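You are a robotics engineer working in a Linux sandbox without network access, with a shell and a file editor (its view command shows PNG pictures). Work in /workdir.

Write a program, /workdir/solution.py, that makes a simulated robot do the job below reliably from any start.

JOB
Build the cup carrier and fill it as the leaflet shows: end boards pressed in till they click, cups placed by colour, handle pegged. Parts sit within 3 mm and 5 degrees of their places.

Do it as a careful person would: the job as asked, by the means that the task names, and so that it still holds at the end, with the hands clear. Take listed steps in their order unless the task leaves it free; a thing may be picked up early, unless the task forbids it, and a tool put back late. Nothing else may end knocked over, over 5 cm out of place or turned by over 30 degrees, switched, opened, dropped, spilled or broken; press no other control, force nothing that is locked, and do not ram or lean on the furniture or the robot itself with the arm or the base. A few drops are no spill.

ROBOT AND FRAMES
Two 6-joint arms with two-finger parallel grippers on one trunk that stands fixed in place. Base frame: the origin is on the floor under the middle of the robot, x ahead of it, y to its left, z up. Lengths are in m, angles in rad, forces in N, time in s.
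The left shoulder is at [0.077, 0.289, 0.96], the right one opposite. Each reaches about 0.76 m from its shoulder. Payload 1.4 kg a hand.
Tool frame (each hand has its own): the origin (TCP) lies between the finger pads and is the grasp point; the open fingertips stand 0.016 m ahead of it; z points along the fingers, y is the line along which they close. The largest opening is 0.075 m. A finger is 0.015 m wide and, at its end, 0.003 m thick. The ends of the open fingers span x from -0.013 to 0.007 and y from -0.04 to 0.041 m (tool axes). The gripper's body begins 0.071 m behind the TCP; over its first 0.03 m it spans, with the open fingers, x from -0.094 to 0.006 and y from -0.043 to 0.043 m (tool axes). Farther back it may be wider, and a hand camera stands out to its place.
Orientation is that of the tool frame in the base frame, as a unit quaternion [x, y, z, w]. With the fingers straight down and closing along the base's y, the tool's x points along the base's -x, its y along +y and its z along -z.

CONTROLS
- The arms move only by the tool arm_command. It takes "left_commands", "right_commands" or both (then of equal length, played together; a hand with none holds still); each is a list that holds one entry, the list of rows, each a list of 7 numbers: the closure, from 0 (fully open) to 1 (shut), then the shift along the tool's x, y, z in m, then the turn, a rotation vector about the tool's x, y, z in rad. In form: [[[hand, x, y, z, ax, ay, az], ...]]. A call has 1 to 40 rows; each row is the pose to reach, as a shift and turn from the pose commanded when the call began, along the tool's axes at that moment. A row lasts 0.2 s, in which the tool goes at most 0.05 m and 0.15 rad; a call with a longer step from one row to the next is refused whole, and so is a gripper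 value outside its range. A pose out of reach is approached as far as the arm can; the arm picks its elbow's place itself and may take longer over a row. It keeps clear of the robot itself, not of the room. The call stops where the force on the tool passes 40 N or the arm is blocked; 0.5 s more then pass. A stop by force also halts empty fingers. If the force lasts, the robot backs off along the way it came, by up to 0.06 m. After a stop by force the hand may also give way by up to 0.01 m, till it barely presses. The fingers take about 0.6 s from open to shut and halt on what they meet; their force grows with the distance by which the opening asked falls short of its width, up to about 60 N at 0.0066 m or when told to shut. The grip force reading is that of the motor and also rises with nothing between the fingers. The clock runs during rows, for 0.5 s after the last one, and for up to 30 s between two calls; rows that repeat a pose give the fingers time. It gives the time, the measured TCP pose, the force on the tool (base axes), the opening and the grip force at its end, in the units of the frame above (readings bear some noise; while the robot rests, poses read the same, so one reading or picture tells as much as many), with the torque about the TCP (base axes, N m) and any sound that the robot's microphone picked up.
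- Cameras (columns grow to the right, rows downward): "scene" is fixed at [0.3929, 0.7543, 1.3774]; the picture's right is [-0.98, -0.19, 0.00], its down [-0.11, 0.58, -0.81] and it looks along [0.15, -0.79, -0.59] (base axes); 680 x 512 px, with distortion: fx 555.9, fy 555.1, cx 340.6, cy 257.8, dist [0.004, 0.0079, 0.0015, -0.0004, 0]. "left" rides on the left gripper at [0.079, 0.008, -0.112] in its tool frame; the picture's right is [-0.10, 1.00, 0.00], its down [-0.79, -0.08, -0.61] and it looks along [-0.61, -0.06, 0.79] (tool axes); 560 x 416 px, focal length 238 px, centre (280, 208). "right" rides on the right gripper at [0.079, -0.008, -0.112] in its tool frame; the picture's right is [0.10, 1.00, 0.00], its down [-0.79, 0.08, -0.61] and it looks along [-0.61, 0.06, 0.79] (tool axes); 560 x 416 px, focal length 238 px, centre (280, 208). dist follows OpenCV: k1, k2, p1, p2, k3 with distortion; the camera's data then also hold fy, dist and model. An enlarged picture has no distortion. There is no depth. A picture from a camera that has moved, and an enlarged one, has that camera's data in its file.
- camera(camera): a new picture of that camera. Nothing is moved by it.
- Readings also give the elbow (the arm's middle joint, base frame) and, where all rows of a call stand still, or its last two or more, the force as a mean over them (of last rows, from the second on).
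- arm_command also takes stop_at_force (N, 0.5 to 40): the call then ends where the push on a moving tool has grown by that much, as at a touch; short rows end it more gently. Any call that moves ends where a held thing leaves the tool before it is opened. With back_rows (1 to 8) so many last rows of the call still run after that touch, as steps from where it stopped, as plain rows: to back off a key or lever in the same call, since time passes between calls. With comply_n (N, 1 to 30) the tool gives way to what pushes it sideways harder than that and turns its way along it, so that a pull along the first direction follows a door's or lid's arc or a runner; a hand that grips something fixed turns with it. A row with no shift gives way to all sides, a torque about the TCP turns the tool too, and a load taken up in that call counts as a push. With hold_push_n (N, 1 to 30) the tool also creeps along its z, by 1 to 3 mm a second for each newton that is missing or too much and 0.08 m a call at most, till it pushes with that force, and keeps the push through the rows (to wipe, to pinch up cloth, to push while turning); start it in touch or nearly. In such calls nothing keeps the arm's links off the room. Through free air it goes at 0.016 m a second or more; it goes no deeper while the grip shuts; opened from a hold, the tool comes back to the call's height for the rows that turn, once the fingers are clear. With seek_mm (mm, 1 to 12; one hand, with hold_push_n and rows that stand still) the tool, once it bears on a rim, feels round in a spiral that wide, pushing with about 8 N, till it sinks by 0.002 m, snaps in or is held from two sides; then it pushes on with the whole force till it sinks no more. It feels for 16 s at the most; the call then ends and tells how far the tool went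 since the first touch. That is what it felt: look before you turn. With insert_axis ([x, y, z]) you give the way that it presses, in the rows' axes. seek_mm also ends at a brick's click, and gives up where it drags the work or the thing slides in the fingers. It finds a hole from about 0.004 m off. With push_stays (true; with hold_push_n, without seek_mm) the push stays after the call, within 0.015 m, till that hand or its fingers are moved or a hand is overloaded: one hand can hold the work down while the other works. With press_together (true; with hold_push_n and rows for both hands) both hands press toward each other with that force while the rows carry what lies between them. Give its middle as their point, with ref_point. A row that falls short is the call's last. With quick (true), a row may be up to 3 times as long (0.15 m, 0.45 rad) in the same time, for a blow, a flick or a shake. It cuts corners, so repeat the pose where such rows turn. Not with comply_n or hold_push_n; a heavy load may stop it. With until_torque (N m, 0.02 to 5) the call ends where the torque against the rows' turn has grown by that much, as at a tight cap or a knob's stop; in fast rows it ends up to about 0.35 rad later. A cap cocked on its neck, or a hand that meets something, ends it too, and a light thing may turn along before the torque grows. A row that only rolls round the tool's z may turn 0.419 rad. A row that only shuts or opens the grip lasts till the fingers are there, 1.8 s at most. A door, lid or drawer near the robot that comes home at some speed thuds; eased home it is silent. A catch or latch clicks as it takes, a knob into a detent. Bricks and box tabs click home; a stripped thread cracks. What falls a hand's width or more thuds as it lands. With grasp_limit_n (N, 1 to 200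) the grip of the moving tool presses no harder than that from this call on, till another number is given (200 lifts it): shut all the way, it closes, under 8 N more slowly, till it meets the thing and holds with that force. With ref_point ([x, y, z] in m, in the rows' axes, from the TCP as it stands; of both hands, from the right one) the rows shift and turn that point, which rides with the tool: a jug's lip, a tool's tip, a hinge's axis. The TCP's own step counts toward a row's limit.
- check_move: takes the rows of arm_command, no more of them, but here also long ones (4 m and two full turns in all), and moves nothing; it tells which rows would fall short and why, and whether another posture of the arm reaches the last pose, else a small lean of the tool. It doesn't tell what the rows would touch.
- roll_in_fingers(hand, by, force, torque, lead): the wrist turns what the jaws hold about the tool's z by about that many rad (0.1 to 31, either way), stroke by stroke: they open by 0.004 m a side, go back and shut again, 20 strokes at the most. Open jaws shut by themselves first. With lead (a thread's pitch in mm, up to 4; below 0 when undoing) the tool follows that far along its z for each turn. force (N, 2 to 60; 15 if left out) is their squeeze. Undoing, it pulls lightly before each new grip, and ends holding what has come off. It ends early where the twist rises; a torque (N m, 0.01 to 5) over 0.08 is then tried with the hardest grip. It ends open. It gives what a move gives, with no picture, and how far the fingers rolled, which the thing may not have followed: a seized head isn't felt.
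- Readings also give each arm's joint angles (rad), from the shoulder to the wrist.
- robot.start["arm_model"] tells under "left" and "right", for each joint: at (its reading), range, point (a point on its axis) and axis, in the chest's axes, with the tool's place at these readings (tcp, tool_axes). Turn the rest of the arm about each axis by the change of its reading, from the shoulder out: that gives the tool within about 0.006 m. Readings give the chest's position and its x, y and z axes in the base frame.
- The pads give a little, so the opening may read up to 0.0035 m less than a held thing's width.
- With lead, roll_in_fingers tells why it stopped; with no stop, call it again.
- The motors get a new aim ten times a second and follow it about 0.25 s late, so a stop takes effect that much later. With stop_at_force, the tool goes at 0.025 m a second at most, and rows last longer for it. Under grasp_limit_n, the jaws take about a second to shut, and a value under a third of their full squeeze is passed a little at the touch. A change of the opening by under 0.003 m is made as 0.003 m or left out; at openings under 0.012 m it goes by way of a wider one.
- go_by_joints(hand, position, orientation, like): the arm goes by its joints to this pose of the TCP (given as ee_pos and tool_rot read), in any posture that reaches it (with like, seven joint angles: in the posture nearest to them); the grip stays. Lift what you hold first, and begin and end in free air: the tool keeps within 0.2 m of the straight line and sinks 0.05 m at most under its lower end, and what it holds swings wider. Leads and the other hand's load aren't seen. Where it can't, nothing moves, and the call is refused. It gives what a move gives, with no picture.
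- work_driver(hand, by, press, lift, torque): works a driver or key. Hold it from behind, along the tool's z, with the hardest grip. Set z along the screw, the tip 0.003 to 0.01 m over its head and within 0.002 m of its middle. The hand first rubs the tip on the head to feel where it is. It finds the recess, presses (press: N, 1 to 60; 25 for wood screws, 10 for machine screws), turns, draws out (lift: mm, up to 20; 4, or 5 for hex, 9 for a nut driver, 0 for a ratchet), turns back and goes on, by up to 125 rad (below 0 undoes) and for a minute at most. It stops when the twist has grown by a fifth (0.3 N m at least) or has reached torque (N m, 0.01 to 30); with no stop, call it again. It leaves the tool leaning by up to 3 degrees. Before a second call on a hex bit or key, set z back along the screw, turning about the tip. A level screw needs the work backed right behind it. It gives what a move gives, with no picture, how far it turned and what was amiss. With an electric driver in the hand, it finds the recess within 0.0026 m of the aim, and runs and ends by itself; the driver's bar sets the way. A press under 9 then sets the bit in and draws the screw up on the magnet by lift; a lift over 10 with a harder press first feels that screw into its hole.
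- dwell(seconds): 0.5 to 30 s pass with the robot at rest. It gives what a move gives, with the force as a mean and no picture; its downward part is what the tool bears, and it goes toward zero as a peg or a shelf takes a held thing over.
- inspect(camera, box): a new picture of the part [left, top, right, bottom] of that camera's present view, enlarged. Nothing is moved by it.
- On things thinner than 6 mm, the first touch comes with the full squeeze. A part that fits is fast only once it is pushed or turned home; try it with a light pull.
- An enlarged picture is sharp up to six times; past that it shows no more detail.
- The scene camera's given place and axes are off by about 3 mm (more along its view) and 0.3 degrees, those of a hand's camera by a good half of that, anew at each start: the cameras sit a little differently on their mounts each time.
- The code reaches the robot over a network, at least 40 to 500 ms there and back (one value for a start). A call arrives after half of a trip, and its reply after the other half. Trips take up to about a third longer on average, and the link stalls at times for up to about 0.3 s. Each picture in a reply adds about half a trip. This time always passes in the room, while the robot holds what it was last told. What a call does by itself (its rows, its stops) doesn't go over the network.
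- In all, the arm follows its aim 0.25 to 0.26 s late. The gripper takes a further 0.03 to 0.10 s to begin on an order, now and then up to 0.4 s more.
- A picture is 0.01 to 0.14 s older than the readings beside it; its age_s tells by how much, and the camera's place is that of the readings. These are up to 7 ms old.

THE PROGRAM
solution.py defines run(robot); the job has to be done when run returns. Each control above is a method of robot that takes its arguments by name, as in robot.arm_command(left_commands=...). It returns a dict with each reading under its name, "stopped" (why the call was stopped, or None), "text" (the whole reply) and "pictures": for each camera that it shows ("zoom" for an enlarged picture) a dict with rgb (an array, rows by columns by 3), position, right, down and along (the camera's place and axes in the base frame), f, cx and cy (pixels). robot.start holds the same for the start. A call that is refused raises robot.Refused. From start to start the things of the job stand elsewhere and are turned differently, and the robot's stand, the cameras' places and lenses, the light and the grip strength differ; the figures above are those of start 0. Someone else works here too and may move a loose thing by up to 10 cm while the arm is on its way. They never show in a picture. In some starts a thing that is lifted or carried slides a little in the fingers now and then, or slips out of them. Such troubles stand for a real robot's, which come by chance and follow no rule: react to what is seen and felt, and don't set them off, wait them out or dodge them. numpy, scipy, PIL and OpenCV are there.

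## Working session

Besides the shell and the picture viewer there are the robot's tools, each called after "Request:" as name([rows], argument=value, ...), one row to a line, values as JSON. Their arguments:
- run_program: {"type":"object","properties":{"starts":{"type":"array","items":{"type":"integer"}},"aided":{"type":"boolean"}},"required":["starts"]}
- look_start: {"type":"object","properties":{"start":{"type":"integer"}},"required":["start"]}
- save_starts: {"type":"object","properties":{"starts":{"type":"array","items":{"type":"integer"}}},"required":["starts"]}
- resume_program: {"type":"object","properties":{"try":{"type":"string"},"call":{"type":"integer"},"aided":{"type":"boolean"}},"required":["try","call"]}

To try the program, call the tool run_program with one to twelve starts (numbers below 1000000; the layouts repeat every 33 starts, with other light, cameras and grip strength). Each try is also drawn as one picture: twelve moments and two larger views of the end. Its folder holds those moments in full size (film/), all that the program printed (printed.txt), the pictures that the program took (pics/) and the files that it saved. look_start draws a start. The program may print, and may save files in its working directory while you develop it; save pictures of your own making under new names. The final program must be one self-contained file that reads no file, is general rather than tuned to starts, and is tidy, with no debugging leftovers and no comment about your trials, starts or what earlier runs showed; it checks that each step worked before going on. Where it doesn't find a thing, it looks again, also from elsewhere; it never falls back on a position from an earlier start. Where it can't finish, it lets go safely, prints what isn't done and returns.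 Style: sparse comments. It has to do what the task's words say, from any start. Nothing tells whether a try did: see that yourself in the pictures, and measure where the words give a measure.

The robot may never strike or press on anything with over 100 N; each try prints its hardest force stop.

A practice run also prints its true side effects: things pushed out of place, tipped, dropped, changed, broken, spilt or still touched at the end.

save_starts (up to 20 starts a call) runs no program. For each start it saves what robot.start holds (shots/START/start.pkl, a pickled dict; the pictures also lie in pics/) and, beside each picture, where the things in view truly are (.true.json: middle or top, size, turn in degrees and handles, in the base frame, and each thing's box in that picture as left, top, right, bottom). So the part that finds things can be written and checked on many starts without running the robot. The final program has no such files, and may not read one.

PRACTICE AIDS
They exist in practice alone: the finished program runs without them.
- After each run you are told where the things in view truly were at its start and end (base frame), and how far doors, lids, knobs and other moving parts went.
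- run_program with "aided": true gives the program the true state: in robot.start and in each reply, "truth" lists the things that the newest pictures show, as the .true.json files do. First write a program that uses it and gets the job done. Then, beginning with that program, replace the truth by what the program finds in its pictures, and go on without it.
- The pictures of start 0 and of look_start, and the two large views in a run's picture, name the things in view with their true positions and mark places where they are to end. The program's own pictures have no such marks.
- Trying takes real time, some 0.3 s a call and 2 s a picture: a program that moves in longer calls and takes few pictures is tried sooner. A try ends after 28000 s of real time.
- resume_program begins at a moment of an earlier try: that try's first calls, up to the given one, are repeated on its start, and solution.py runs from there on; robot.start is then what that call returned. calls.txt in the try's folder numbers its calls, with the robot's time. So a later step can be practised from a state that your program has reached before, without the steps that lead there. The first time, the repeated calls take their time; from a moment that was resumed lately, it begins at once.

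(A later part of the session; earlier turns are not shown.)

```bash
cd /workdir/dev; cat src/m_job.py
```

```text
# ---------------------------------------------------------------- the job

DETOUR = 8
EASY, POOR = 4.5, 11


def unhandiness(places):
    """How badly the carrier stands for the steps to come: it is best near the robot, and crosswise."""
    x, y, askew = places[..., 0, 3], places[..., 1, 3], np.arcsin(np.minimum(abs(places[..., 0, 0]), 1))
    return 40 * np.maximum(x - 0.38, 0) + 20 * abs(y) + 5 * np.maximum(askew - 0.25, 0)


def hooks(bearing, side):
    """Poses, in the bar's axes, of shut fingers behind its end, and how poor a hold each of them has."""
    hull = hull_at(0)
    for heading, lean, roll in itertools.product(range(-45, 46, 15), (10, 20, 30, 37, 43, 48, 53, 57), (0, -50, 50, -70, 70)):
        tool = hanging(0, 0, 0, bearing + heading, lean) @ turn(z=roll * DEG)
        X = apply(tool, hull)
        for bite, behind in ((0.013, 0.015), (0.007, 0.011)):
            tips = X[X[:, 2] < X[:, 2].min() + bite]
            if norm(tips[:, :2], axis=1).max() < 0.05:
                x, y, _ = tips[np.argmin(side * tips[:, 1])]
                yield (shift(-0.103 - x, side * behind - y, 0.008 - bite - X[:, 2].min()) @ tool,
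                       8 * tool[1, 2] ** 2 + abs(roll) / 30 + 400 * (0.013 - bite))


def pushers(X, middle, way):
    """Poses of shut fingers just behind a part that has the points X, and how poorly each of them would push it."""
    lane = X[abs((X - middle) @ np.cross(EZ, way)) < 0.008]
    rear = lane[lane @ way < (lane @ way).min() + 0.012]
    hull, tools, costs = hull_at(0), [], []
    for heading, lean, roll in itertools.product(range(-120, 121, 20), (0, 15, 30, 45), range(-90, 91, 30)):
        tool = hanging(0, 0, 0, heading, lean) @ turn(z=roll * DEG)
        H = apply(tool, hull)
        tip = H[H[:, 2].argmin()]
        for low in {rear[:, 2].min() + MM, max(rear[:, 2].min() + MM, rear[:, 2].max() - 0.008)}:
            front = max(H[H[:, 2] < tip[2] + rear[:, 2].max() - low] - tip, key=way.dot, default=np.zeros(3))
            spot = middle + way * ((rear - middle) @ way).min() - way * (0.01 + front @ way)
            for aside in (0, -5 * MM, 5 * MM):
                tools.append(pose(np.r_[spot[:2], low] - tip + aside * np.cross(EZ, way)) @ tool)
                costs.append(150 * norm(front[:2]) + 60 * (low - rear[:, 2].min()) + 2 * (1 - abs(tool[:3, 1] @ way))
                             + 300 * abs(aside))
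    return np.array(tools), np.array(costs)


class Job(Handling):
    def __init__(self, robot):
        super().__init__(robot)
        self.steps, self.lost, self.off, self.drags = [], [], {}, 0
        self.troubles, self.mends, self.rakes = Counter(), Counter(), Counter()

    def begin(self):
        base = Node('base', BASE)
        views = survey(self.hands, base) or survey(self.hands, base)
        if not views:
            raise Failed('the base was not found')
        self.base = loose('base', BASE, base.T)
        stock = Stock(views, self.base)
        self.things, self.stock, self.table = stock.things, stock.all, stock.table
        self.steps = [stock.plates[:3], stock.plates[3:5], stock.plates[5:], stock.cups, [stock.bar], stock.pegs]
        self.cups, self.bar, self.pegs = stock.cups, stock.bar, stock.pegs

    def host(self, shape):
        return self.bar if shape is PEG else self.base

    def fitted(self, part):
        return part.chain()[-1] is self.base.parent

    def vacant(self, shape):
        taken = [n.world()[:3, 3] for n in self.family(self.base) if n.shape is shape]
        host = self.host(shape)
        frame = host.world() if self.fitted(host) else self.base.world() @ PLACES[BAR][0]
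        return [T for T in frame @ np.array(PLACES[shape]) if all(norm(T[:3, 3] - p) > 0.015 for p in taken)]

    def picks(self, part):
        for hand in self.hands:
            if hand.load is part:
                return {(hand, hand.grasp): Option(part.world(), None, 0)}
        return reach(self.spaces(part), part.shape, [part.world()])

    def puts(self, part):
        return reach(self.spaces(part), part.shape, self.vacant(part.shape), True)

    def prospects(self, places, parts, picks):
        """For each place of the carrier, what it would cost to fill each seat of these parts."""
        to_base, costs = inv(self.base.world()), []
        around = tree_of(*(apply(to_base, n.dots()) for n in self.family(self.base)))
        for shape in dict.fromkeys(part.shape for part in parts):
            keys = [(hand, grasp) for hand in self.hands for grasp in KINDS[shape].grasps if grasp.fitting]
            partners = {key: DETOUR for key in keys if shape in RESTS}
            for part, key in itertools.product(parts, keys):
                if part.shape is shape and key in picks[part]:
                    partners[key] = min(partners.get(key, np.inf), picks[part][key].cost)
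            costs += [outlook(places, shape, to_base @ T, partners, around) for T in self.vacant(shape)]
        return np.minimum(costs, 30)

    def plan_drag(self, parts, picks):
        """A way to slide the carrier to where the parts go in more easily, if that is worth it."""
        carrier, start, next_up = self.family(self.base), self.base.parent.T, parts
        filled, ahead = any(n in carrier for n in self.cups), parts[0].shape in (LONG, CROSS, END)
        if parts[0] in self.cups and not filled:
            parts = parts + [n for n in (self.bar, *self.pegs) if n in self.things]
            picks = {**picks, **{n: self.picks(n) for n in parts if n not in picks}}

        def hindrance():
            return 20 * (not self.puts(parts[0])) + 20 * (not any(map(self.picks, next_up)))

        def rate(places):
            return self.prospects(places, parts, picks).sum(0) + ahead * unhandiness(places)

        costs = self.prospects(start[None], parts, picks)[:, 0]
        now = costs.sum() + hindrance()
        easy = costs.max() < 14 and now < EASY * len(parts) and ahead * unhandiness(start) < 4
        if easy or filled and now < costs.sum() + 1 and costs.max() < 20:
            return None
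        return self.best_drag(rate, hindrance, now + ahead * unhandiness(start) - 2.5 - 0.15 * len(carrier))

    def plan_way(self, part, lane):
        """A way to slide the carrier clear of a part and of the points that an arm passes on its way there."""
        def rate(places):
            gaps = tree.query(np.einsum('pij,kj->pki', places[:, :3, :3], body) + places[:, None, :3, 3], 1, 0, 2, 0.03)[0]
            return unhandiness(places) + 1000 * np.maximum(0.025 - gaps.min(1), 0)

        start, tree = self.base.parent.T, tree_of(lane, part.dots())
        body = apply(inv(start), np.vstack([n.dots()[::17] for n in self.family(self.base)]))
        beside = norm(apply(inv(start), part.dots())[:, :2] / BASE.hi[:2], np.inf, axis=1).min() > 1.02
        return self.best_drag(rate, lambda: 0, rate(start[None])[0] - 1) if beside else None

    def best_drag(self, rate, hindrance, limit):
        """The drag that costs least, if under the limit: by `rate` for a place, and `hindrance` once there."""
        carrier, foot = self.family(self.base), self.base.parent
        handles = [n for n in carrier if n.shape is END] or [n for n in carrier if n.shape is LONG]
        start, outline = foot.T, sparse(BASE.dots, 0.012)
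        floor = Floor([n for n in self.things if n not in carrier], self.table)
        least = min(0.012, floor.room(start[None], outline)[0] - 2 * MM)
        yaws = yaw_of(start) + np.arange(-105, 106, 15) * DEG
        places = floor.places([[0.32, -0.12], [0.58, 0.13]], 0.02, yaws, outline, 0.014)
        if not handles or not len(places):
            return None
        moves = np.array([twist(inv(start) @ T) for T in places])
        costs = rate(places) + 4 * norm(moves[:, :2], axis=1) + 0.4 * abs(moves[:, 5])
        grips = [(handle, *key, pick) for handle in handles
                 for key, pick in reach(self.spaces(handle), handle.shape, [handle.world()]).items() if key[1].fitting]
        spaces, best = {hand: self.space(hand, carrier, False) for hand in self.hands}, (limit, None)
        for k in np.argsort(costs):
            if costs[k] > best[0] - 0.5:
                break
            stations = np.array([between(start, places[k], s) for s in np.linspace(0, 1, 13)])
            if floor.room(stations, outline).min() < least:
                continue
            ways = []
            for handle, hand, grasp, pick in grips:
                tools = stations @ inv(start) @ pick.part @ grasp.T
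                joints, cost = awkwardness(hand, np.vstack([tools, [shift(z=HOVER) @ tools[-1]]]))
                ways.append((costs[k] + 0.3 * (cost + pick.cost + grasp.cost), joints,
                             (handle, hand, grasp, pick, stations)))
            for cost, joints, plan in sorted(ways, key=first):
                if cost < best[0] and spaces[plan[1]].passes(joints[::3], hull_at(plan[2].width), 0.012):
                    foot.T = places[k]
                    best = min(best, (cost + hindrance(), plan), key=first)
                    foot.T = start
                    break
        spy('drag', round(limit, 1), round(best[0], 1), best[1] and (tw(start), tw(best[1][-1][-1]), best[1][0].name, best[1][1].name))  #DBG
        return best[1]

    def plan_relay(self, part, picks, puts, shunned=None):
        """A spot on the table to which one grasp can bring the part and from which another can put it in."""
        if part.shape not in RESTS or not picks or not puts:
            return np.inf, None, None, None, None
        rest = RESTS[part.shape][0][0]
        yaws = np.arange(0, max(RESTS[part.shape][0][2], 1), 20) * DEG
        floor = Floor([n for n in self.things if n is not part], self.table)
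        places = floor.places([[0.22, -0.52], [0.62, 0.53]], 0.03, yaws, sparse(apply(rest, part.shape.dots), 0.015), 0.025)
        costs = sum(outlook(places, part.shape, rest, {key: o.cost for key, o in ends.items()}) for ends in (picks, puts))
        costs = costs + 3 * norm(places[:, :2, 3] - part.middle()[:2], axis=1)
        if shunned:
            costs[tree_of(shunned.dots()).query(places[:, :3, 3])[0] < 0.17] = np.inf
        spaces, best, tried = self.spaces(part), (np.inf, None, None, None, None), []
        for k in np.argsort(costs):
            if costs[k] > best[0] - 1 or costs[k] == np.inf or len(tried) > 40:
                break
            if all(norm(places[k] - T) > 0.05 for T in tried):
                tried.append(places[k])
                there = reach(spaces, part.shape, [places[k] @ rest], only={*picks, *puts})
                cost, *plan = pair(picks, there)
                best = min(best, (cost + pair(there, puts)[0], *plan), key=first)
        return best

    def plan_handover(self, giver):
        """A pose in which to hold a part out, and the grasp with which the other hand takes it there."""
        part, taker, puts = giver.load, self.other(giver), self.puts(giver.load)
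        kind, hold = KINDS[part.shape], inv(part.world()) @ giver.tool.T
        random, backs = np.random.default_rng(self.troubles.total()), np.array([shift(z=-k * 0.04) for k in range(3)])
        poses = np.tile(np.eye(4), (30000, 1, 1))
        poses[:, :3, :3] = Rotation.from_quat(random.normal(size=(len(poses), 4))).as_matrix()
        poses[:, :3, 3] = random.uniform([0.3, -0.1, 0.88], [0.52, 0.1, 1.05], (len(poses), 3))
        poses = poses @ pose(-part.shape.centre)
        giving, costs = awkwardness(giver, poses[:, None] @ hold @ backs[:2])
        poses, giving, costs = (a[np.argsort(costs)[:2500]] for a in (poses, giving, costs))
        fingers, plans = tree_of(apply(hold, hull_at(giver.grasp.wide))), []
        for grasp, spin in itertools.product(kind.grasps + kind.odd_grasps[2::16], kind.turns[::len(kind.turns) // 8 or 1]):
            gap = min(nearest(fingers, apply(spin @ grasp.T @ back, hull_at(grasp.wide))) for back in backs[:2])
            if gap > 0.014:
                taking, total = awkwardness(taker, poses[:, None] @ spin @ grasp.T @ backs)
                total += costs + grasp.cost + tightness(gap - 0.008)
                total += puts[taker, grasp].cost if (taker, grasp) in puts else 2 * DETOUR + 3 * (not grasp.fitting)
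                plans += [(total[k], giving[k], grasp, spin, taking[k]) for k in np.argsort(total)[:25]]
        near, clear = self.space(taker, [part], False), self.space(giver, shy=False)
        for cost, joints, grasp, spin, taking in sorted(plans, key=first)[:1500]:
            hull, load = hull_at(grasp.wide), np.vstack([hull_at(giver.grasp.wide), apply(inv(hold), part.shape.dots)])
            near.other, near.shyness = tree_of(*(n.dots() for n in giver.ghost(joints[0]))), 0
            if (cost < np.inf and near.apart(taking[-1], hull) > 0.029 and clear.gap(joints[0], load) > 0.025
                    and min(near.gap(q, hull) for q in taking) > 0.013):
                spy('handover', round(cost, 1), tw(grasp.T), joints[0], taking[0])  #DBG
                return joints[0], grasp, spin, taking[-1]
        return None

    def plan_rake(self, bar):
        """A stroke of shut fingers that swings one end of a far bar toward the robot."""
        if bar is not self.bar or bar.world()[2, 2] < 0.999 or bar.middle()[2] > TABLE + 0.01:
            return None
        floor, outline = Floor([n for n in self.things if n is not bar], self.table), sparse(BAR.dots, 0.01)
        spaces, hull, best = self.spaces(bar), hull_at(0), (np.inf, None)
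        for space, T, angle in itertools.product(spaces, alike(BAR, [bar.world()]), (15, 28, 42)):
            hand = space.hand
            shoulder = apply(inv(T), hand.limbs[0].T[:3, 3])
            side = -np.sign(shoulder[1])
            swings = [T @ shift(x=0.05) @ turn(z=side * a * DEG) @ shift(x=-0.05) for a in np.linspace(0, angle, 5)]
            if floor.room(np.array(swings[1:]), outline).min() < 0.006:
                continue
            after = min([12] + [o.cost + key[1].cost for key, o in reach(spaces, BAR, swings[-1:]).items()])
            after += 25 * norm(apply(swings[-1], [-0.1, 0, 0]) - hand.limbs[0].T[:3, 3])
            for tool, cost in hooks(math.atan2(-shoulder[1], -0.1 - shoulder[0]) / DEG, side):
                tools = [pose((S @ tool)[:3, 3], (T @ tool)[:3, :3]) for S in swings]
                away = shift(*(side * 0.012 * swings[-1][:3, 1])) @ tools[-1]
                joints, strain = awkwardness(hand, np.array([shift(z=HOVER) @ tools[0], *tools, away, shift(z=HOVER) @ away]))
                if cost + strain + after < best[0] and min(space.gap(q, hull, 0) for q in joints) > 0.008:
                    best = cost + strain + after, (hand, joints, swings[-1])
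        spy('rake', round(best[0], 1), best[1] and (tw(bar.world()), tw(best[1][2]), best[1][0].name, best[1][1][1]))  #DBG
        return best[1]

    def shift_carrier(self, plan):
        self.drags += 1
        self.drag(*plan)
        if any(map(self.fitted, self.cups)):
< truncated lines 246-273 >
...misfit(n), axis=1).max() for n in carrier[1:]}
        spy('review', [(n.name, round(d / MM, 1)) for n, d in self.off.items()])  #DBG

    def mend(self, parts):
        """Sets right the first of the parts that a closer look finds off its place; tells whether there was one."""
        for part in parts:
            part = self.pegs[0] if part is self.bar and self.fitted(self.pegs[0]) else part
            self.mends[part] += 1
            if self.mends[part] <= 4 and self.set_right(part):
                return True
        return False

    def touch_up(self):
        self.review()
        while self.mend([n for n in self.off if self.off[n] > KINDS[n.shape].leeway + 0.2 * MM]):
            self.review()

    def count(self, trouble):
        """How often a trouble has come since the last part went in."""
        key = trouble, sum(map(len, self.left()))
        self.troubles[key] += 1
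        if self.troubles[key] > 6:
            raise Failed(f'{trouble}, time and again')
        return self.troubles[key]

    def renew_hold(self, hand, anyhow=True):
        """Gets another grasp on a held part, by way of the table or of the other hand."""
        part = hand.load
        goes = self.count(f'the {part.name} is held amiss')
        *_, option = self.plan_relay(part, self.picks(part), self.puts(part))
        if option:
            self.set_down(hand, option)
        elif goes != 4 and (plan := self.plan_handover(hand)):
            self.hand_over(hand, *plan)
        elif anyhow:
            self.put_aside(hand)
            raise Upset(f'the {part.name} had to be put aside', part)

    def any_hold(self, part):
        """The best (cost, hand, grasp, pick) by which a part can be taken at all."""
        kind = KINDS[part.shape]
        for grasps, without in ((kind.grasps, [part]), (kind.close_grasps, [part]), (kind.odd_grasps, [])):
            if picks := reach(self.spaces(*without), part.shape, [part.world()], grasps=grasps):
                return min(((key[1].cost + pick.cost, *key, pick) for key, pick in picks.items()), key=first)
        return np.inf, None, None, None

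    def plan_push(self, part, way, far):
        """The best (cost, hand, joints) with which shut fingers push a part so far along a level way."""
        tools, costs = pushers(part.dots(), part.middle(), way)
        steps = [HOVER * EZ, *np.outer(np.linspace(0, far + 0.01, 5), way), far * way, far * way + HOVER * EZ]
        plans, hull = [], hull_at(0)
        for space, shy in zip(self.spaces(part), self.spaces()):
            joints, strain = awkwardness(space.hand, np.array([pose(step) for step in steps]) @ tools[:, None])
            tips = np.einsum('pij,kj->pki', tools[:, :3, :3], hull[hull[:, 2] > -0.02][::9]) + tools[:, None, :3, 3]
            strain[shy.things.query(tips, distance_upper_bound=5 * MM)[0].min(1) < 5 * MM] = np.inf
            for k in np.argsort(costs + strain)[:min(60, np.isfinite(strain).sum())]:
                if min(shy.gap(q, hull, 0) for q in joints[k, :2]) > 4.5 * MM:
                    gap = min(space.gap(q, hull, 0) for q in joints[k])
                    plans.append((costs[k] + strain[k] + tightness(gap), space.hand, joints[k]))
        return min(plans, key=first, default=(np.inf, None, None))

    def plan_nudge(self, part, limit):
        """A push that takes a loose part to where the cost of taking it is under the limit."""
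        others, X, foot = [n for n in self.things if n is not part], part.dots(), part.parent
        relief, tree, start, best = Relief(others), tree_of(*(n.dots() for n in others)), foot.T, (limit, None)
        neighbour = min(others, key=lambda n: norm(n.dots() - part.middle(), axis=1).min())
        along = yaw_of((neighbour if part.shape is PEG else part).world())
        for angle, far in itertools.product(range(0, 360, 15 if part.shape is PEG else 45), (0.035, 0.07)):
            way = turn(z=along + angle * DEG)[:3, 0]
            moved = X + np.linspace(0, far, 8)[:, None, None] * way
            sunk, middle = (relief.under(moved) < -3 * MM).mean(1), (part.middle() + far * way)[:2]
            if sunk.max() > sunk[0] + (0.12 if part.shape is PEG else 0.015) or self.table.depth(middle) < 0.05:
                continue
            cost, hand, joints = self.plan_push(part, way, far)
            cost = 0.3 * cost + 15 * far + 30 * max(norm(abs(middle) - [0.06, 0.3]) - 0.5, 0)
            if cost < best[0]:
                foot.T = pose(far * way) @ start
                cost += min(self.any_hold(part)[0], 30 - 300 * np.minimum(tree.query(moved[-1])[0], 0.04).mean())
                spy('nudge', angle, far, round(cost, 1), hand.name)  #DBG
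                best = min(best, (cost, (hand, joints, part.world())), key=first)
                foot.T = start
        return best[1]

    def blocker(self, part):
        """A peg, or else the carrier, that keeps a part from being taken or raked, and the points that the arm passes."""
        things, pegs = self.things, [n for n in self.pegs if n in self.things and not self.fitted(n) and n is not part]
        try:
            for node in sorted(pegs, key=lambda n: norm(n.middle() - part.middle())) + [self.base]:
                self.things = [n for n in self.things if n not in self.family(node)]
                cost, hand, _, pick = self.any_hold(part)
                if way := (hand, pick.joints) if cost < POOR else self.plan_rake(part):
                    return node, np.vstack([n.dots() for q in way[1] for n in way[0].ghost(q)])
            return None, None
        finally:
            self.things = things

    def clear_way(self, part):
        """Moves what keeps the hands from a part; tells whether there was such a thing."""
        node, lane = self.blocker(part)
        if node is self.base and self.drags < 3 and (plan := self.plan_way(part, lane)):
            self.shift_carrier(plan)
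            return True
        if node in self.pegs:
            self.count('a peg lies in the way')
            _, hand, grasp, pick, put = self.plan_relay(node, self.picks(node), self.puts(node), part)
            if hand:
                self.take(node, hand, grasp, pick)
                self.set_down(hand, put)
                return True
        return False

    def rake(self, part):
        """Tells whether a stroke was made; strokes that get the bar nowhere are given up for the time being."""
        stand = round(100 * norm(part.middle()[:2])), sum(map(len, self.left()))
        self.rakes[stand] += 1
        if plan := self.rakes[stand] < 5 and self.plan_rake(part):
            self.sweep(part, *plan)
        return bool(plan)

    def fetch(self, parts):
        """Where the parts lie badly, one is raked nearer, given room, pushed into the open or taken in any way at all."""
        holds = {part: self.any_hold(part) for part in parts}
        part = min(holds, key=lambda p: holds[p][0])
        cost, hand, grasp, pick = holds[part]
        spy('SALVAGE', part.name, cost, hand and (hand.name, tw(grasp.T), pick.gap, pick.cost))  #DBG
        if self.rake(part) or cost > POOR and self.clear_way(part):
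            return
        cost += 4 * self.missed[part]
        if cost > POOR and self.family(part) == [part] and (plan := self.plan_nudge(part, cost)):
            self.count(f'the {part.name} lies badly')
            self.sweep(part, *plan)
        elif hand:
            self.take(part, hand, grasp, pick)
        else:
            raise Failed(f'the {part.name} is out of reach')

    def beyond_reach(self, part):
        keys = dict.fromkeys(itertools.product(self.hands, KINDS[part.shape].grasps), 0)
        return outlook(part.parent.T[None], part.shape, part.T, keys)[0] == np.inf

    def choose(self, picks, puts):
        """The part to go on with, the plan for it, and whether that leads straight to its seat."""
        plans = {part: pair(picks[part], puts[part]) for part in picks}
        part = min(plans, key=lambda p: plans[p][0] + 5 * (p.shape.hue == 'white'))
        best = part, plans[part], True
        for p in picks if plans[part][0] > 11 else ():
            relay = self.plan_relay(p, picks[p], puts[p])
            if relay[0] + 1 < best[1][0]:
                best = p, relay, False
        return best

    def advance(self, parts):
        """Does the next thing that brings one of these parts nearer to its seat."""
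        held = [hand.load for hand in self.hands if hand.load]
        if not any(part in self.things for part in parts):
            self.find_again(parts[0])
        parts = [part for part in parts if part in self.things]
        urgent = held or [part for part in parts if part in self.fallen]
        bar_is_loose = self.bar in self.things and self.family(self.bar) == [self.bar]
        if not urgent and bar_is_loose and self.beyond_reach(self.bar) and self.rake(self.bar):
            return None
        picks = {part: self.picks(part) for part in urgent or parts}
        if not any(picks.values()):
            return self.fetch(picks)
        if not urgent and self.drags < 4 and (plan := self.plan_drag(parts, picks)):
            return self.shift_carrier(plan)
        puts = {part: self.puts(part) for part in picks}
        part, (cost, hand, grasp, pick, put), direct = self.choose(picks, puts)
        if hand is None or part not in parts:
            if held:
                return self.renew_hold(next(iter(picks[part]))[0])
            if not puts[part] and not urgent:
                raise Failed(f'the place of the {part.name} is out of reach')
            return self.fetch(picks)
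        spy('PLAN', part.name, hand.name, direct, round(cost, 1), tw(grasp.T), pick.gap, put.gap, put.joints[0])  #DBG
        host = self.host(part.shape)
        seat = seated(inv(host.world()) @ put.part, host, KINDS[part.shape].play)
        if not held:
            self.take(part, hand, grasp, pick)
        if direct:
            self.put(hand, put, seat)
            if part in self.cups and all(map(self.fitted, self.cups)):
                self.touch_up()
        else:
            self.set_down(hand, put)

    def recover(self, upset):
        """Notes what is lost; where the same trouble keeps coming, the hands make a fresh start."""
        goes = self.count(str(upset))
        if upset.lost and goes >= upset.patience:
            self.lost.append(upset.lost)
        for hand in self.hands:
            if hand.load in self.lost:
                self.empty(hand)
            elif goes > 1 and not hand.load:
                self.park(hand)
        for hand in self.hands:
            if hand.load and goes in (2, 4) and not self.lost and not isinstance(upset, Slid):
                self.renew_hold(hand, goes > 2)

    def left(self):
        return [[part for part in step if not self.fitted(part)] for step in self.steps]

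    def proceed(self):
        """Does one more thing; tells whether that was the last."""
        while self.lost:
            self.find_again(self.lost[0])
            self.lost = [n for n in self.lost if n is not self.lost[0]]
        proud = [n for n in self.family(self.base)[1:] if -(misfit(n) @ KINDS[n.shape].way).mean() > 2.5 * MM]
        if not any(hand.load for hand in self.hands) and self.mend(proud):
            return False
        if parts := next(filter(None, self.left()), None):
            self.advance(parts)
        else:
            self.touch_up()
        return not parts

    def work(self):
        upset = None
        for _ in range(130):
            checkpoint(self)  #DBG
            try:
                if upset:
                    upset, last = None, upset
                    self.recover(last)
                if self.proceed():
                    return
            except Upset as trouble:
                print(trouble)
                spy('UPSET', trouble)  #DBG
                upset = trouble
        raise Failed('it takes too many goes')

    def put_aside(self, hand):
        """Lays what a hand still holds on a free spot of the table, as low as it can, and lets go."""
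        others = [n for n in self.things if n is not hand.load]
        floor, space, plans = Floor(others, self.table), self.space(hand, shy=False), []
        X, hull = apply(inv(hand.tool.T), hand.load.dots()), hull_at(hand.grasp.wide)
        tilts = [hanging(0, 0, 0, heading, lean) @ turn(z=roll * DEG) for heading, lean, roll
                 in itertools.product(range(-90, 91, 30), (0, 25, 50, 70), range(-90, 91, 45))]
        for bonus, tilt in [(5, pose(r=hand.tool.T[:3, :3]))] + [(0, tilt) for tilt in tilts]:
            low, outline = min(apply(tilt, X)[:, 2].min(), apply(tilt, hull)[:, 2].min() - 6 * MM), sparse(apply(tilt, X), 0.02)
            places = floor.places([[0.25, -0.5], [0.6, 0.5]], 0.04, [0], outline, 0.025)
            tools = places @ shift(z=-low) @ tilt
            joints, cost = awkwardness(hand, np.stack([tools, shift(z=HOVER) @ tools], 1))
            cost += 100 * (apply(tilt, X)[:, 2].mean() - low) - 80 * floor.room(places, outline) - bonus
            plans += [(cost[k], joints[k], tools[k]) for k in np.argsort(cost)[:3] if cost[k] < np.inf]
        with contextlib.suppress(Upset):
            self.park(self.other(hand))
        for _, joints, tool in sorted(plans, key=first)[:30]:
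            if space.gap(joints[0], hull, 0) > 0.01 and self.try_travel(hand, joints[1]):
                break
        else:
            tool = shift(z=-Relief(others).under(apply(hand.tool.T, np.vstack([X, hull]))).min()) @ hand.tool.T
        hand.slide(tool, 0.2)
        self.empty(hand)

    def finish(self, reviewed):
        """Leaves the hands empty and clear, and says what isn't done."""
        for hand, tidy in itertools.product(self.hands, (self.put_aside, self.empty, self.park)):
            try:
                if hand.load or tidy == self.park:
                    tidy(hand)
            except (Failed, hand.robot.Refused) as trouble:
                print(trouble)
        missing = [part for parts in self.left() for part in parts]
        faults = {'not put in': [part.name for part in missing] if self.steps else ['everything'],
                  'not clicked in': [n.name for n in self.things if n.shape is END and n not in (*self.clicked, *missing)],
                  'off its place': [f'{part.name} by {d / MM:.1f} mm' for part, d in self.off.items() if d > 3 * MM]}
        for fault, names in faults.items():
            if names:
                print(f'{fault}:', ', '.join(names))
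        if not any(faults.values()):
            print('the carrier is built, filled and pegged' if reviewed else 'the last check is not done')

    def empty(self, hand):
        set_free(hand.load)
        self.let_go(hand, min(OPEN, hand.grasp.width + 0.02))


def run(robot):
    job = Job(robot)
    try:
        job.begin()
        job.work()
    except (Failed, robot.Refused) as trouble:
        print('giving up:', trouble)
        job.finish(False)
    else:
        job.finish(True)
```

```bash
cd /workdir/dev; cat src/k_cell.py src/f_hand.py
```

```text
# ---------------------------------------------------------------- the two hands among the things

DROOP = 0.035
IN_PLANE = np.array([1, 0, 1, 0, 1, 0])
SLIPPING = np.array([6 * MM, 1 * MM, 6 * MM, 0.7 * DEG, 6 * DEG, 0.7 * DEG])


def has_slid(T, least):
    """Whether a pose differs from none by more than so many mm or degrees."""
    return max(norm(twist(T)[:3]) / MM, norm(twist(T)[3:]) / DEG) > least


def slips(hand):
    """Ways in which a part may have slid in the fingers: out of them, round, or downward."""
    down = -hand.tool.T[2, :3] * [1, 0, 1]
    return ([shift(z=(10 + z) * MM) @ turn(y=angle * DEG) @ shift(z=-10 * MM)
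             for angle in (0, -7, 7, -18, 18, -35, 35) for z in (0, 13)]
            + [pose(down * far * MM) @ turn(y=angle * DEG) for far in (13, 24, 35, 46) for angle in (0, -8, 8)])


def pinched(part):
    """Whether some of a held part is between the finger pads."""
    x, _, z = apply(part.parent.T @ part.T, part.shape.dots).T
    return ((z < 17 * MM) & (x > -0.025) & (x < 8 * MM)).any()


class Cell:
    """Moves the hands about and keeps what is known of the things up to date."""

    def __init__(self, robot):
        self.hands = [Hand(robot, 'left', 1), Hand(robot, 'right', -1)]
        self.things, self.stock, self.table = [], [], ANYWHERE
        self.clicked, self.fallen, self.missed = set(), set(), Counter()

    def other(self, hand):
        return self.hands[hand is self.hands[0]]

    def family(self, node):
        """The things that share a foot with this one, and so move with it."""
        return [n for n in self.things if n.chain()[-1] is node.chain()[-1]]

    def space(self, hand, without=(), shy=True):
        things = [n for n in self.things if n not in (*without, hand.load)]
        return Space(hand, things, self.other(hand) if shy else None)

    def spaces(self, *without):
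        return [self.space(hand, without, shy=False) for hand in self.hands]

    def way_to(self, hand, goal):
        """A way with room for the load to slide down in the fingers, or else with less."""
        hulls, space = [hull_at(hand.width)], self.space(hand)
        for droop in (0, DROOP) if hand.load else ():
            hulls.append(np.vstack([hulls[-1], apply(inv(hand.tool.T), hand.load.dots() - droop * EZ)]))
        hull = hulls[len(hulls) // 2]
        legs = route(space, hand.q, goal, hulls[2], [0.012]) if hand.load else None
        legs = legs or route(space, hand.q, goal, hull)
        if legs is None and (apart := space.apart(hand.q, hull)) < 0.01:
            space.shyness += apart - 0.01
            legs = route(space, hand.q, goal, hull)
        return legs

    def follow(self, hand, legs):
        for leg, pace in zip(legs, (0.6, 1, 0.45)):
            if leg:
                start = hand.q
                hand.drive(leg, pace)
                if hand.adrift and leg is legs[1]:
                    hand.jump(hand.aim)
                if norm(hand.tool.T[:3, 3] - hand.pose_at(leg[-1])[:3, 3]) > 0.035 and not hand.adrift:
                    hand.drive(leg[-2::-1] + [start], 0.5)
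                    raise Upset(f'the {hand.name} hand was held up on its way')

    def try_travel(self, hand, goal):
        legs = self.way_to(hand, goal)
        if legs is not None:
            spy('travel', hand.name, [len(leg) for leg in legs])  #DBG
            self.follow(hand, legs)
        return legs is not None

    def travel(self, hand, goal):
        hand.slack = between(np.eye(4), hand.slack, 0.6)
        hand.refresh()
        if not (self.try_travel(hand, goal) or self.try_park(self.other(hand)) and self.try_travel(hand, goal)):
            raise Upset(f'the {hand.name} hand has no clear way')

    def try_park(self, hand):
        T = stance(hand, PARKED)
        return norm((hand.tool.T - T)[:3, 3]) < 0.04 or self.try_travel(hand, backward(hand.side, T)[0])

    def park(self, hand):
        if not (self.try_park(hand) or self.try_park(self.other(hand)) and self.try_park(hand)):
            raise Upset(f'the {hand.name} hand has no clear way back')

    def make_room(self, hand, joints):
        space = self.space(hand)
        space.things = space.other
        if min(space.gap(q, hull_at(OPEN), 0) for q in joints) < 0.018:
            self.park(self.other(hand))

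    def look(self, sights, subject, guesses=()):
        """Takes a picture for each (hand, points to show) and fits the hands and the things near them to these."""
        views = [hand.view(focus, self.other(hand).body) for hand, focus in sights]
        spy_look(self, views, sights, subject, guesses)  #DBG
        return self.match(views, sights, subject, guesses)

    def match(self, views, sights, subject, guesses):
        centre = np.vstack([focus for _, focus in sights]).mean(0)
        nodes = [n for n in self.things if n.shape is not LEAFLET and norm(n.middle() - centre) < n.shape.radius + 0.12]
        free = {m: m.play for n in nodes + [hand.tool for hand, _ in sights] for m in n.chain() if m.play is not None}
        before = {n: n.T for n in free}
        priors = {n: T for n, T in before.items() if n.seat is None}
        held = next((hand for hand in self.hands if hand.load is subject), None)

        def attempt(start, stages):
            settle(start)
            fit = Fit(views, nodes, self.things, free, stages, priors)
            shares = [fit.support(nodes, view)[0] for view in views]
            own, count = fit.support([subject])
            merit = np.mean(shares) + 0.5 * (own * count + 5 * np.mean(shares)) / (count + 5) - 2e-4 * fit.cost
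            return merit, min(shares), fit, {n: n.T for n in free}

        tries = [attempt(before, FINE), attempt(before, COARSE)]
        if max(tries, key=first)[1] < 0.7 or max(tries, key=first)[2].support([subject])[0] < 0.55:
            tries.append(attempt(before, WIDE))
        unmoved = {n: T for n, T in before.items() if n.seat is not None and n is not subject.parent}
        tries.append(attempt({**max(tries, key=first)[3], **unmoved}, FINE[1:]))
        _, _, fit, poses = max(tries, key=first)
        settle(poses)
        share = fit.support([subject])[0]
        if held and share < max(0.55, subject.share - 0.05):
            guesses = slips(held)
        for _ in range(2):
            if not self.reconsider(views, subject, guesses, bool(held), share):
                break
            priors.pop(subject.parent, None)
            _, _, fit, _ = attempt({n: n.T for n in free}, COARSE if held else FINE)
            share = fit.support([subject])[0]
        spy('look', [round(v.zoom, 1) for v in views], [round(fit.support(nodes, v)[0], 2) for v in views], round(fit.cost), *[tw(inv(before[h.tool]) @ h.tool.T) for h, _ in sights], [round(t[0], 2) for t in tries], round(share, 2), [round(fit.support([subject], v)[0], 2) for v in views])  #DBG
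        spy_fit(self, views, fit, subject)  #DBG
        subject.share = fit.support([subject])[0]
        for node in nodes:
            family = self.family(node)
            if node is family[0] and node.shape not in (RACK, STAND) and node.chain()[-1].name == 'foot':
                plain = fit.support(family)[1] > (15 if subject in family else 35)
                astray = plain and evidence(views, family, self.things, fit) < 0.25
            else:
                astray = node is subject and fit.support([node])[1] > 15 and subject.share < 0.3
            if astray:
                settle(before)
                raise Upset(f'the {node.name} is not where it was', None if held and node is subject else node)
        for hand in self.hands:
            hand.trust()
        return fit

    def reconsider(self, views, part, guesses, held, share):
        """Tries other ways in which a part may sit in its seat or in the fingers; tells whether one is better."""
        seat, tries = part.parent, [(share + 0.04 + 0.04 * (held and len(views) < 2), part.parent.T)]
        home = seat.T if seat.seat is None else seat.seat
        for guess in guesses:
            seat.T = home @ guess
            play, prior = (SLIPPING, {seat: seat.T}) if held else (seat.play, None)
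            share, count = Fit(views, [part], self.things, {seat: play}, COARSE, prior).support([part])
            if count > 15 and (not held or pinched(part)):
                tries.append((share - norm((inv(home) @ seat.T)[:3, 3]), seat.T))
        seat.T = max(tries, key=first)[1]
        better = seat.T is not tries[0][1]
        if better and held and has_slid(inv(home) @ seat.T, 5):
            seat.seat = untwist(twist(seat.T) * IN_PLANE)
        if better: spy('reconsidered', tw(tries[0][1]), tw(seat.T), round(tries[0][0], 2), round(max(tries, key=first)[0], 2))  #DBG
        return better

    def watch(self, hand, points, worker_joints):
        """Takes a hand to where its camera sees the points from another side than the working hand's does."""
        worker, centre = self.other(hand), points.mean(0)
        ghosts = [n for q in worker_joints for n in worker.ghost(q)]
        own = unit(centre - worker.eye.world()[:3, 3])
        eye, hull = hand.eye.T, hull_at(hand.width)
        ahead = [shift(*-(eye[:3, 3] + distance * unit(np.array([-0.24, side, 1]))))
                 for distance in (0.25, 0.3, 0.37) for side in (-0.4, 0, 0.4)]
        tools = np.array([hanging(*centre, heading, lean, sway) for heading in range(-120, 121, 15)
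                          for lean in (10, 25, 40, 52, 63) for sway in (-20, 0, 20)])
        tools = np.vstack([(tools[:, None] @ np.array(ahead)).reshape(-1, 4, 4), [hand.tool.T]])
        joints, margin = hand.joints_for(tools)
        sight = centre - (tools @ eye)[:, :3, 3]
        cost = (2 * abs(unit(sight) @ own) ** 2 + 4 * norm(sight, axis=1) + 2 * abs(unit(sight)[:, 2] + 0.5)
                + 0.1 * abs(joints - hand.q).sum(1))
        cost[-1] -= 0.3
        space, choices = self.space(hand, shy=False), []
        space.other = tree_of(*(n.dots() for n in ghosts))
        for k in [k for k in np.argsort(cost) if margin[k] > 0.1]:
            if len(choices) > 5 and cost[k] > min(choices)[0]:
                break
            if space.gap(joints[k], hull) > 0.02:
                hand.tool.T = tools[k]
                choices.append((cost[k] + 4 - 4 * hand.lens.sees(points, self.things + ghosts[:7], 6 * MM).mean(), k))
        hand.refresh()
        for _, k in sorted(choices)[:8]:
            spy('watch', round(_, 1), k, sight[k])  #DBG
            if k == len(tools) - 1 or self.try_travel(hand, joints[k]):
                return True
        if not self.try_park(hand):
            raise Upset(f'the {hand.name} hand has no clear way back')
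        return False

    def outlooks(self, spot):
        """The free hands: one where it is, then each at the stances that face the spot best."""
        hands = [hand for hand in self.hands if not hand.load]
        yield min(hands, key=lambda h: norm(h.tool.T[:3, 3] - spot))
        stances = [(hand, stance(hand, numbers)) for hand in hands for numbers in SURVEY]
        for hand, T in sorted(stances, key=lambda s: norm(apply(inv(s[1] @ s[0].eye.T), spot) * [1, 1, 0.5])):
            goal = backward(hand.side, T)[0]
            self.make_room(hand, [goal])
            if self.try_travel(hand, goal):
                hand.slack = np.eye(4)
                hand.refresh()
                yield hand

    def seek(self, views, node, family, known, area):
        """Looks for a thing as it should stand on the table."""
        foot, parts = node.chain()[-1], [n for n in family if n.shape is not RACK]
        foot.play = LOOSE
        if len(family) > 1 or node.shape is BASE:
            level = 0.04 if len(parts) > 2 else 0.014
            return search(views, foot, parts, known, area, level, 2 * math.pi, seen=node in self.things)
        return hunt(views, node, known, area) if node.shape in RESTS else 0.0

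    def check_others(self, views, lost):
        """What seems lost may have dragged something along, or be hidden by something else that was moved."""
        for node in sorted(self.things, key=lambda n: norm(n.middle() - lost.middle())):
            family, foot = self.family(node), node.parent
            if node is family[0] and node.shape in RESTS and lost not in family and node not in self.fallen:
                known, was = [n for n in self.things if n not in (*family, lost)], {node: node.T, foot: foot.T}
                near = self.table.near(node.middle(), 0.14)
                in_sight = max(view.sees(node.dots()[::9], known).mean() for view in views) > 0.6
                worth = weigh(views, foot, family, known, LOOSE) if in_sight and norm(node.middle() - lost.middle()) < 0.3 else 1
                if worth > SEEN or self.seek(views, node, family, known, near) < max(0.55, worth + 0.15):
                    settle(was)
                else: spy('MOVED', node.name, tw(was[foot]), tw(foot.T))  #DBG

    def has_left(self, views, part):
        """Whether a part is missing from its seat, while what it sat in stands where it was."""
        host, others = self.family(part)[0], [n for n in self.things if n is not part]
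        return (sum(view.shows(part, others)[0] for view in views) > 500
                and weigh(views, host.parent, [host], [n for n in others if n is not host], LOOSE) > SEEN
                and weigh(views, part.parent, [part], others, part.parent.play) < 0.25)

    def find_again(self, node):
        """Looks for a thing, with all that rests on it; a part that seems to have fallen has to be found so twice."""
        foot, was_seen = node.chain()[-1], node in self.things
        family = [n for n in self.stock if n.chain()[-1] is foot]
        known, was = [n for n in self.things if n not in family], {node: node.T, foot: foot.T}
        spot, views, guess, combed = node.middle(), [], None, 0
        near = self.table.near(spot, 0.19) if was_seen else self.table
        may_fall = was_seen and family == [node] and node.shape in KINDS
        was_seated = was_seen and node is not family[0]
        for count, hand in enumerate(self.outlooks(spot), 1):
            foci = [None] + ([] if guess is None or not hand.lens.sees(guess, []).any() else [guess])
            views += [hand.view(focus, self.other(hand).body).freeze() for focus in foci]
            if was_seen and 1 < count < 6:
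                self.check_others(views[1:], node)
            if was_seated and count > 1 and self.has_left(views, node):
                set_free(node)
                return self.find_again(node)
            worth = self.seek(views, node, family, known, near if count < 6 else self.table)
            if may_fall and node.shape.hue == 'wood' and (Relief(known).under(node.dots()) < -8 * MM).mean() > 0.15:
                worth = 0
            spy('again', node.name, count, round(worth, 2), node.middle())  #DBG
            found = count > was_seated and worth > max(SEEN, 0.65 - 0.04 * count + 0.12 * may_fall, combed)
            if not found and may_fall and count > 2 and count % 2:
                settle(was)
                combed = comb(views, node, known, self.table)
                spy('combed', round(combed, 2), tw(node.world()))  #DBG
                found = (combed > max(0.55, worth - 0.05) and guess is not None
                         and norm(node.middle() - guess.mean(0)) < 0.008)
                guess = corners(node)
                self.fallen |= {node} if found else set()
            spy_views(views, family, known)  #DBG
            if found:
                self.things += [n for n in family if n not in self.things]
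                return None
            settle(was)
        raise Failed(f'the {node.name} was not found')
# ---------------------------------------------------------------- one arm with its hand and camera

OPEN = 0.075
LASH = np.array([2.1, 2.0, 0.8, 0.0, 0.9, 0.8]) * 1e-3
STIFFNESS = np.array([80.0, 80, 80, 20, 20, 20])
FRICTION = np.array([4.9, 3, 7, 5.3, 7.2, 6.6]) * 1e-3
FRICTION_PER_REACH = np.array([0, 25, 0, 0, 0, 0]) * 1e-3
CLOSE_ENOUGH = np.array([1.0, 1.2, 1.5, 2, 3, 3]) * 1e-3
SHAKE, SHAKE_PERIODS = np.array([2.2, 1.6, 2.2, 3, 3, 3]), np.array([4.3, 3.4, 5.2, 3.8, 4.7, 3.1])
ERRORS = np.r_[[0.003] * 3, 0.007, 0.007, 0.003, 0.01, 0.015, 0.015, [0.04] * 3, [0.0014] * 3, [0.002] * 3]


def hull_at(width):
    return np.vstack([FINGERS[0].dots - EY * width / 2, FINGERS[1].dots + EY * width / 2, PALM.dots, BOOM.dots])


class Hand:
    """Keeps the tool's true pose, from the readings and what the pictures showed to be amiss with them."""

    def __init__(self, robot, name, side):
        self.robot, self.name, self.side = robot, name, side
        self.tool = Node(name, play=spread(2.5, 2.5, 0.4, 0.4))
        self.eye = Node('camera', parent=self.tool)
        self.fingers = [Node('finger', shape, parent=self.tool) for shape in FINGERS]
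        self.gripper = self.fingers + [Node('palm', shape, parent=self.tool) for shape in (PALM, BOOM)]
        self.limbs = [Node('limb', shape) for shape in LIMBS]
        self.body = self.gripper + self.limbs
        self.frame, self.offsets, self.slack = np.eye(4), np.zeros(6), np.eye(4)
        self.way, self.push = np.zeros(6), np.zeros(3)
        self.sag = np.zeros(6)
        self.closure, self.load, self.grasp, self.cloth = 0.0, None, None, None
        self.heard, self.adrift = '', False
        self.read(robot.start)
        self.goal, self.aim = self.q, self.tool.T
        picture = robot.start['pictures'][name]
        self.mount = self.eye.T = inv(self.tool.T) @ camera_pose(picture)
        self.lens = View(picture, self.eye, self.gripper[:3], np.zeros(3))
        self.lens.rgb = None  #DBG

    def set_errors(self, errors):
        errors, shoulder = errors * ERRORS, shift(0.06, 0.3 * self.side, 0.96)
        self.frame, self.offsets = shoulder @ untwist(errors[:6]) @ inv(shoulder), errors[6:12]
        self.eye.T = self.mount @ untwist(errors[12:])

    def pose_at(self, q):
        return self.frame @ forward(self.side, q + self.offsets) @ self.slack

    def joints_for(self, T):
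        return backward(self.side, inv(self.frame) @ T @ inv(self.slack), self.offsets)

    def limbs_at(self, q):
        return [self.frame @ F for F in links(self.side, q + self.offsets)[1:4]]

    def read(self, reply):
        """The joint readings are coarse, so the tool's pose is used to sharpen them."""
        q = np.delete(reply[self.name + '_joint angles'], 2)
        T = pose(reply[self.name + '_ee_pos'], Rotation.from_quat(reply[self.name + '_tool_rot']).as_matrix())
        F, weight = forward(self.side, q), np.array([6, 6, 6, 1, 1, 1])
        miss = np.r_[T[:3, 3] - F[:3, 3], twist(T @ inv(F))[3:]]
        J = joint_rates(self.side, q) * weight[:, None]
        self.q = q + np.linalg.solve(J.T @ J + np.eye(6), J.T @ (miss * weight)) - LASH * self.way
        self.width = float(reply[self.name + '_grip_width'])
        self.force = np.array(reply[self.name + '_ft_force'])
        self.refresh()

    def refresh(self):
        self.tool.T = self.pose_at(self.q)
        for finger, side in zip(self.fingers, (-1, 1)):
            finger.T = shift(y=side * self.width / 2)
        for limb, T in zip(self.limbs, self.limbs_at(self.q)):
            limb.T = T

    def trust(self):
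        """Takes the tool's pose, as a fit has left it, for the true one."""
        self.slack = self.slack @ inv(self.pose_at(self.q)) @ self.tool.T

    def ghost(self, q):
        """The arm and hand as they would stand at these joint angles."""
        return ([Node(n.name, n.shape, self.pose_at(q) @ n.T) for n in self.gripper]
                + [Node('limb', shape, T) for shape, T in zip(LIMBS, self.limbs_at(q))])

    def jump(self, T):
        """Goes by the robot's own path to a pose as it is read; for free air only."""
        q = backward(self.side, T)[0]
        self.way = np.where(abs(q - self.goal) > 0.03, np.sign(q - self.goal), self.way)
        self.read(self.robot.go_by_joints(hand=self.name, position=T[:3, 3].tolist(), like=np.insert(q, 2, 0).tolist(),
                                          orientation=Rotation.from_matrix(T[:3, :3]).as_quat().tolist()))
        self.goal, self.aim, self.adrift = q, T, False

    def send(self, poses, **options):
        rows, last = [], self.aim
        for T in poses:
            step = twist(inv(last) @ T)
            n = int(max(norm(step[:3]) / 0.048, norm(step[3:]) / 0.14)) + 1
            rows += [between(last, T, (k + 1) / n) for k in range(n)]
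            last = T
        for k in range(0, len(rows), 40):
            self.play([self.aim] + rows[k:k + 40], options)

    def play(self, poses, options):
        rows = [[self.closure, *twist(inv(poses[0]) @ T).tolist()] for T in poses[1:]]
        reply = self.robot.arm_command(**{self.name + '_commands': [rows]}, **options)
        self.aim, stopped = poses[-1], reply['stopped']
        self.read(reply)
        self.heard += ' '.join(line for line in reply['text'].splitlines() if line.startswith('heard'))
        spy_reply(self, reply)  #DBG
        if stopped:
            self.aim = forward(self.side, self.q)
        elif short := re.search(r'out of reach.*?\(row (\d+): ([^;]*);(?: short by ([\d.]+) m)?', reply['text']):
            reached, asked = poses[int(short[1]) - 1:][:2]
            self.aim = between(asked, reached, min(1, float(short[3] or 1) / (norm((asked - reached)[:3, 3]) + 1e-6)))
            stopped = short[2]
        if stopped:
            self.goal, self.push, self.adrift = self.q, np.zeros(3), True
        if self.load and ('left the tool' in reply['text'] or self.width < 0.5 * self.grasp.width):
            raise Upset(f'the {self.load.name} slipped out of the {self.name} hand', self.load)
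        if stopped:
            raise Stopped(f'the {self.name} arm was stopped: {stopped}')

    def friction(self, q):
        return FRICTION + FRICTION_PER_REACH * norm(joint_rates(self.side, q)[:3, 0])

    def command(self, q, push):
        q = q + self.sag + joint_rates(self.side, q)[:3].T @ push / STIFFNESS
        return forward(self.side, np.clip(q, Q_LOW + 0.004, Q_HIGH - 0.004))

    def shake(self, push, vigour=1.0, rows=12):
        """Jiggles all joints just past their friction while pushing lightly, so that a part slips into its seat."""
        t = np.arange(1, rows + 1)[:, None]
        waves = np.sin(2 * math.pi * t / SHAKE_PERIODS + 1e4 * self.q) * np.minimum(np.minimum(t, rows - t) / 2, 1)
        self.push, self.way = np.array(push, float), np.zeros(6)
        self.send([self.command(self.goal + w * vigour * SHAKE * self.friction(self.goal), self.push) for w in waves])

    def drive(self, path, pace=1.0, push=(0, 0, 0), free=True):
        """Eases the joints along a path, leading them by what friction holds back and by what `push` (N) needs."""
        path = np.vstack([self.q if free else self.goal, path])
        path = np.vstack([path[0]] + [np.linspace(a, b, int(abs(b - a).max() / 0.05) + 2)[1:]
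                                      for a, b in zip(path, path[1:])])
        poses = [forward(self.side, q) for q in path]
        steps = np.array([twist(inv(a) @ b) for a, b in zip(poses, poses[1:])])
        effort = np.r_[0, np.cumsum(np.maximum(norm(steps[:, :3], axis=1) / 0.035, norm(steps[:, 3:], axis=1) / 0.1)
                                    + 1e-9)] / pace
        u = np.linspace(0, 1, int(max(1.5 * effort[-1], norm(push - self.push) / 2.5)) + 3)[1:]
        u = u * u * (3 - 2 * u)
        rows = np.array([np.interp(u * effort[-1], effort, column) for column in path.T]).T
        aims, run = [], np.zeros(6)
        for q, change, s in zip(rows, np.diff(np.vstack([path[0], rows]), axis=0), u):
            self.way = np.clip(self.way + change / 2e-3, -1, 1)
            run = np.where(run * change >= 0, run, 0) + change
            drag = self.friction(q) * np.sign(run) * (abs(run) > CLOSE_ENOUGH)
            aims.append(self.command(q + drag, self.push + s * (push - self.push)))
        self.goal, self.push = path[-1], np.array(push, float)
        before = self.q  #DBG
        self.send(aims)
        spy_move(self, before, drag, pace, free)  #DBG
        if free:
            self.sag = self.sag + [0.25, 0.45, 0.45, 0.45, 0.25, 0.25] * np.clip(self.goal - self.q, -0.012, 0.012) * (drag != 0)
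            self.sag = np.clip(self.sag, -0.03, 0.03)

    def straight(self, T, start):
        start = self.pose_at(start)
        count = int(norm(T[:3, 3] - start[:3, 3]) / 0.01) + 1
        q = self.joints_for(np.array([between(start, T, (k + 1) / count) for k in range(count)]))[0]
        return np.clip(q, Q_LOW, Q_HIGH)

    def slide(self, T, pace=0.3, push=(0, 0, 0), free=True):
        self.drive(self.straight(T, self.q if free else self.goal), pace, push, free)

    def relax(self):
        self.goal = self.q
        self.drive(self.q, free=False)

    def press(self, push):
        self.drive(self.goal, push=push, free=False)

    def open(self, width):
        self.closure = float(np.clip(1 - width / OPEN, 0, 1))
        self.send([self.aim] * 2)

    def shut(self, force):
        self.closure = 1.0
        self.send([self.aim] * 5, grasp_limit_n=force)

    def view(self, focus=None, hiders=()):
        """A picture, enlarged about the points `focus` as far as the camera has them in view."""
        size = self.lens.size
        uv = np.array([[0, 0], size]) if focus is None else np.clip(self.lens.project(focus), 0, size)
        part = max((np.ptp(uv, axis=0) + 24) / size)
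        if part > 0.9:
            picture = self.robot.camera(camera=self.name)['pictures'][self.name]
        else:
            half = max(part, 0.25) * size / 2
            middle = np.clip((uv.min(0) + uv.max(0)) / 2, half, size - half)
            box = np.round(np.r_[middle - half, middle + half]).astype(int).tolist()
            picture = self.robot.inspect(camera=self.name, box=box)['pictures']['zoom']
        view = View(picture, self.eye, [*self.lens.body, *hiders], self.cloth)
        view.zoom, self.cloth = view.f / self.lens.f, view.cloth
        return view
```

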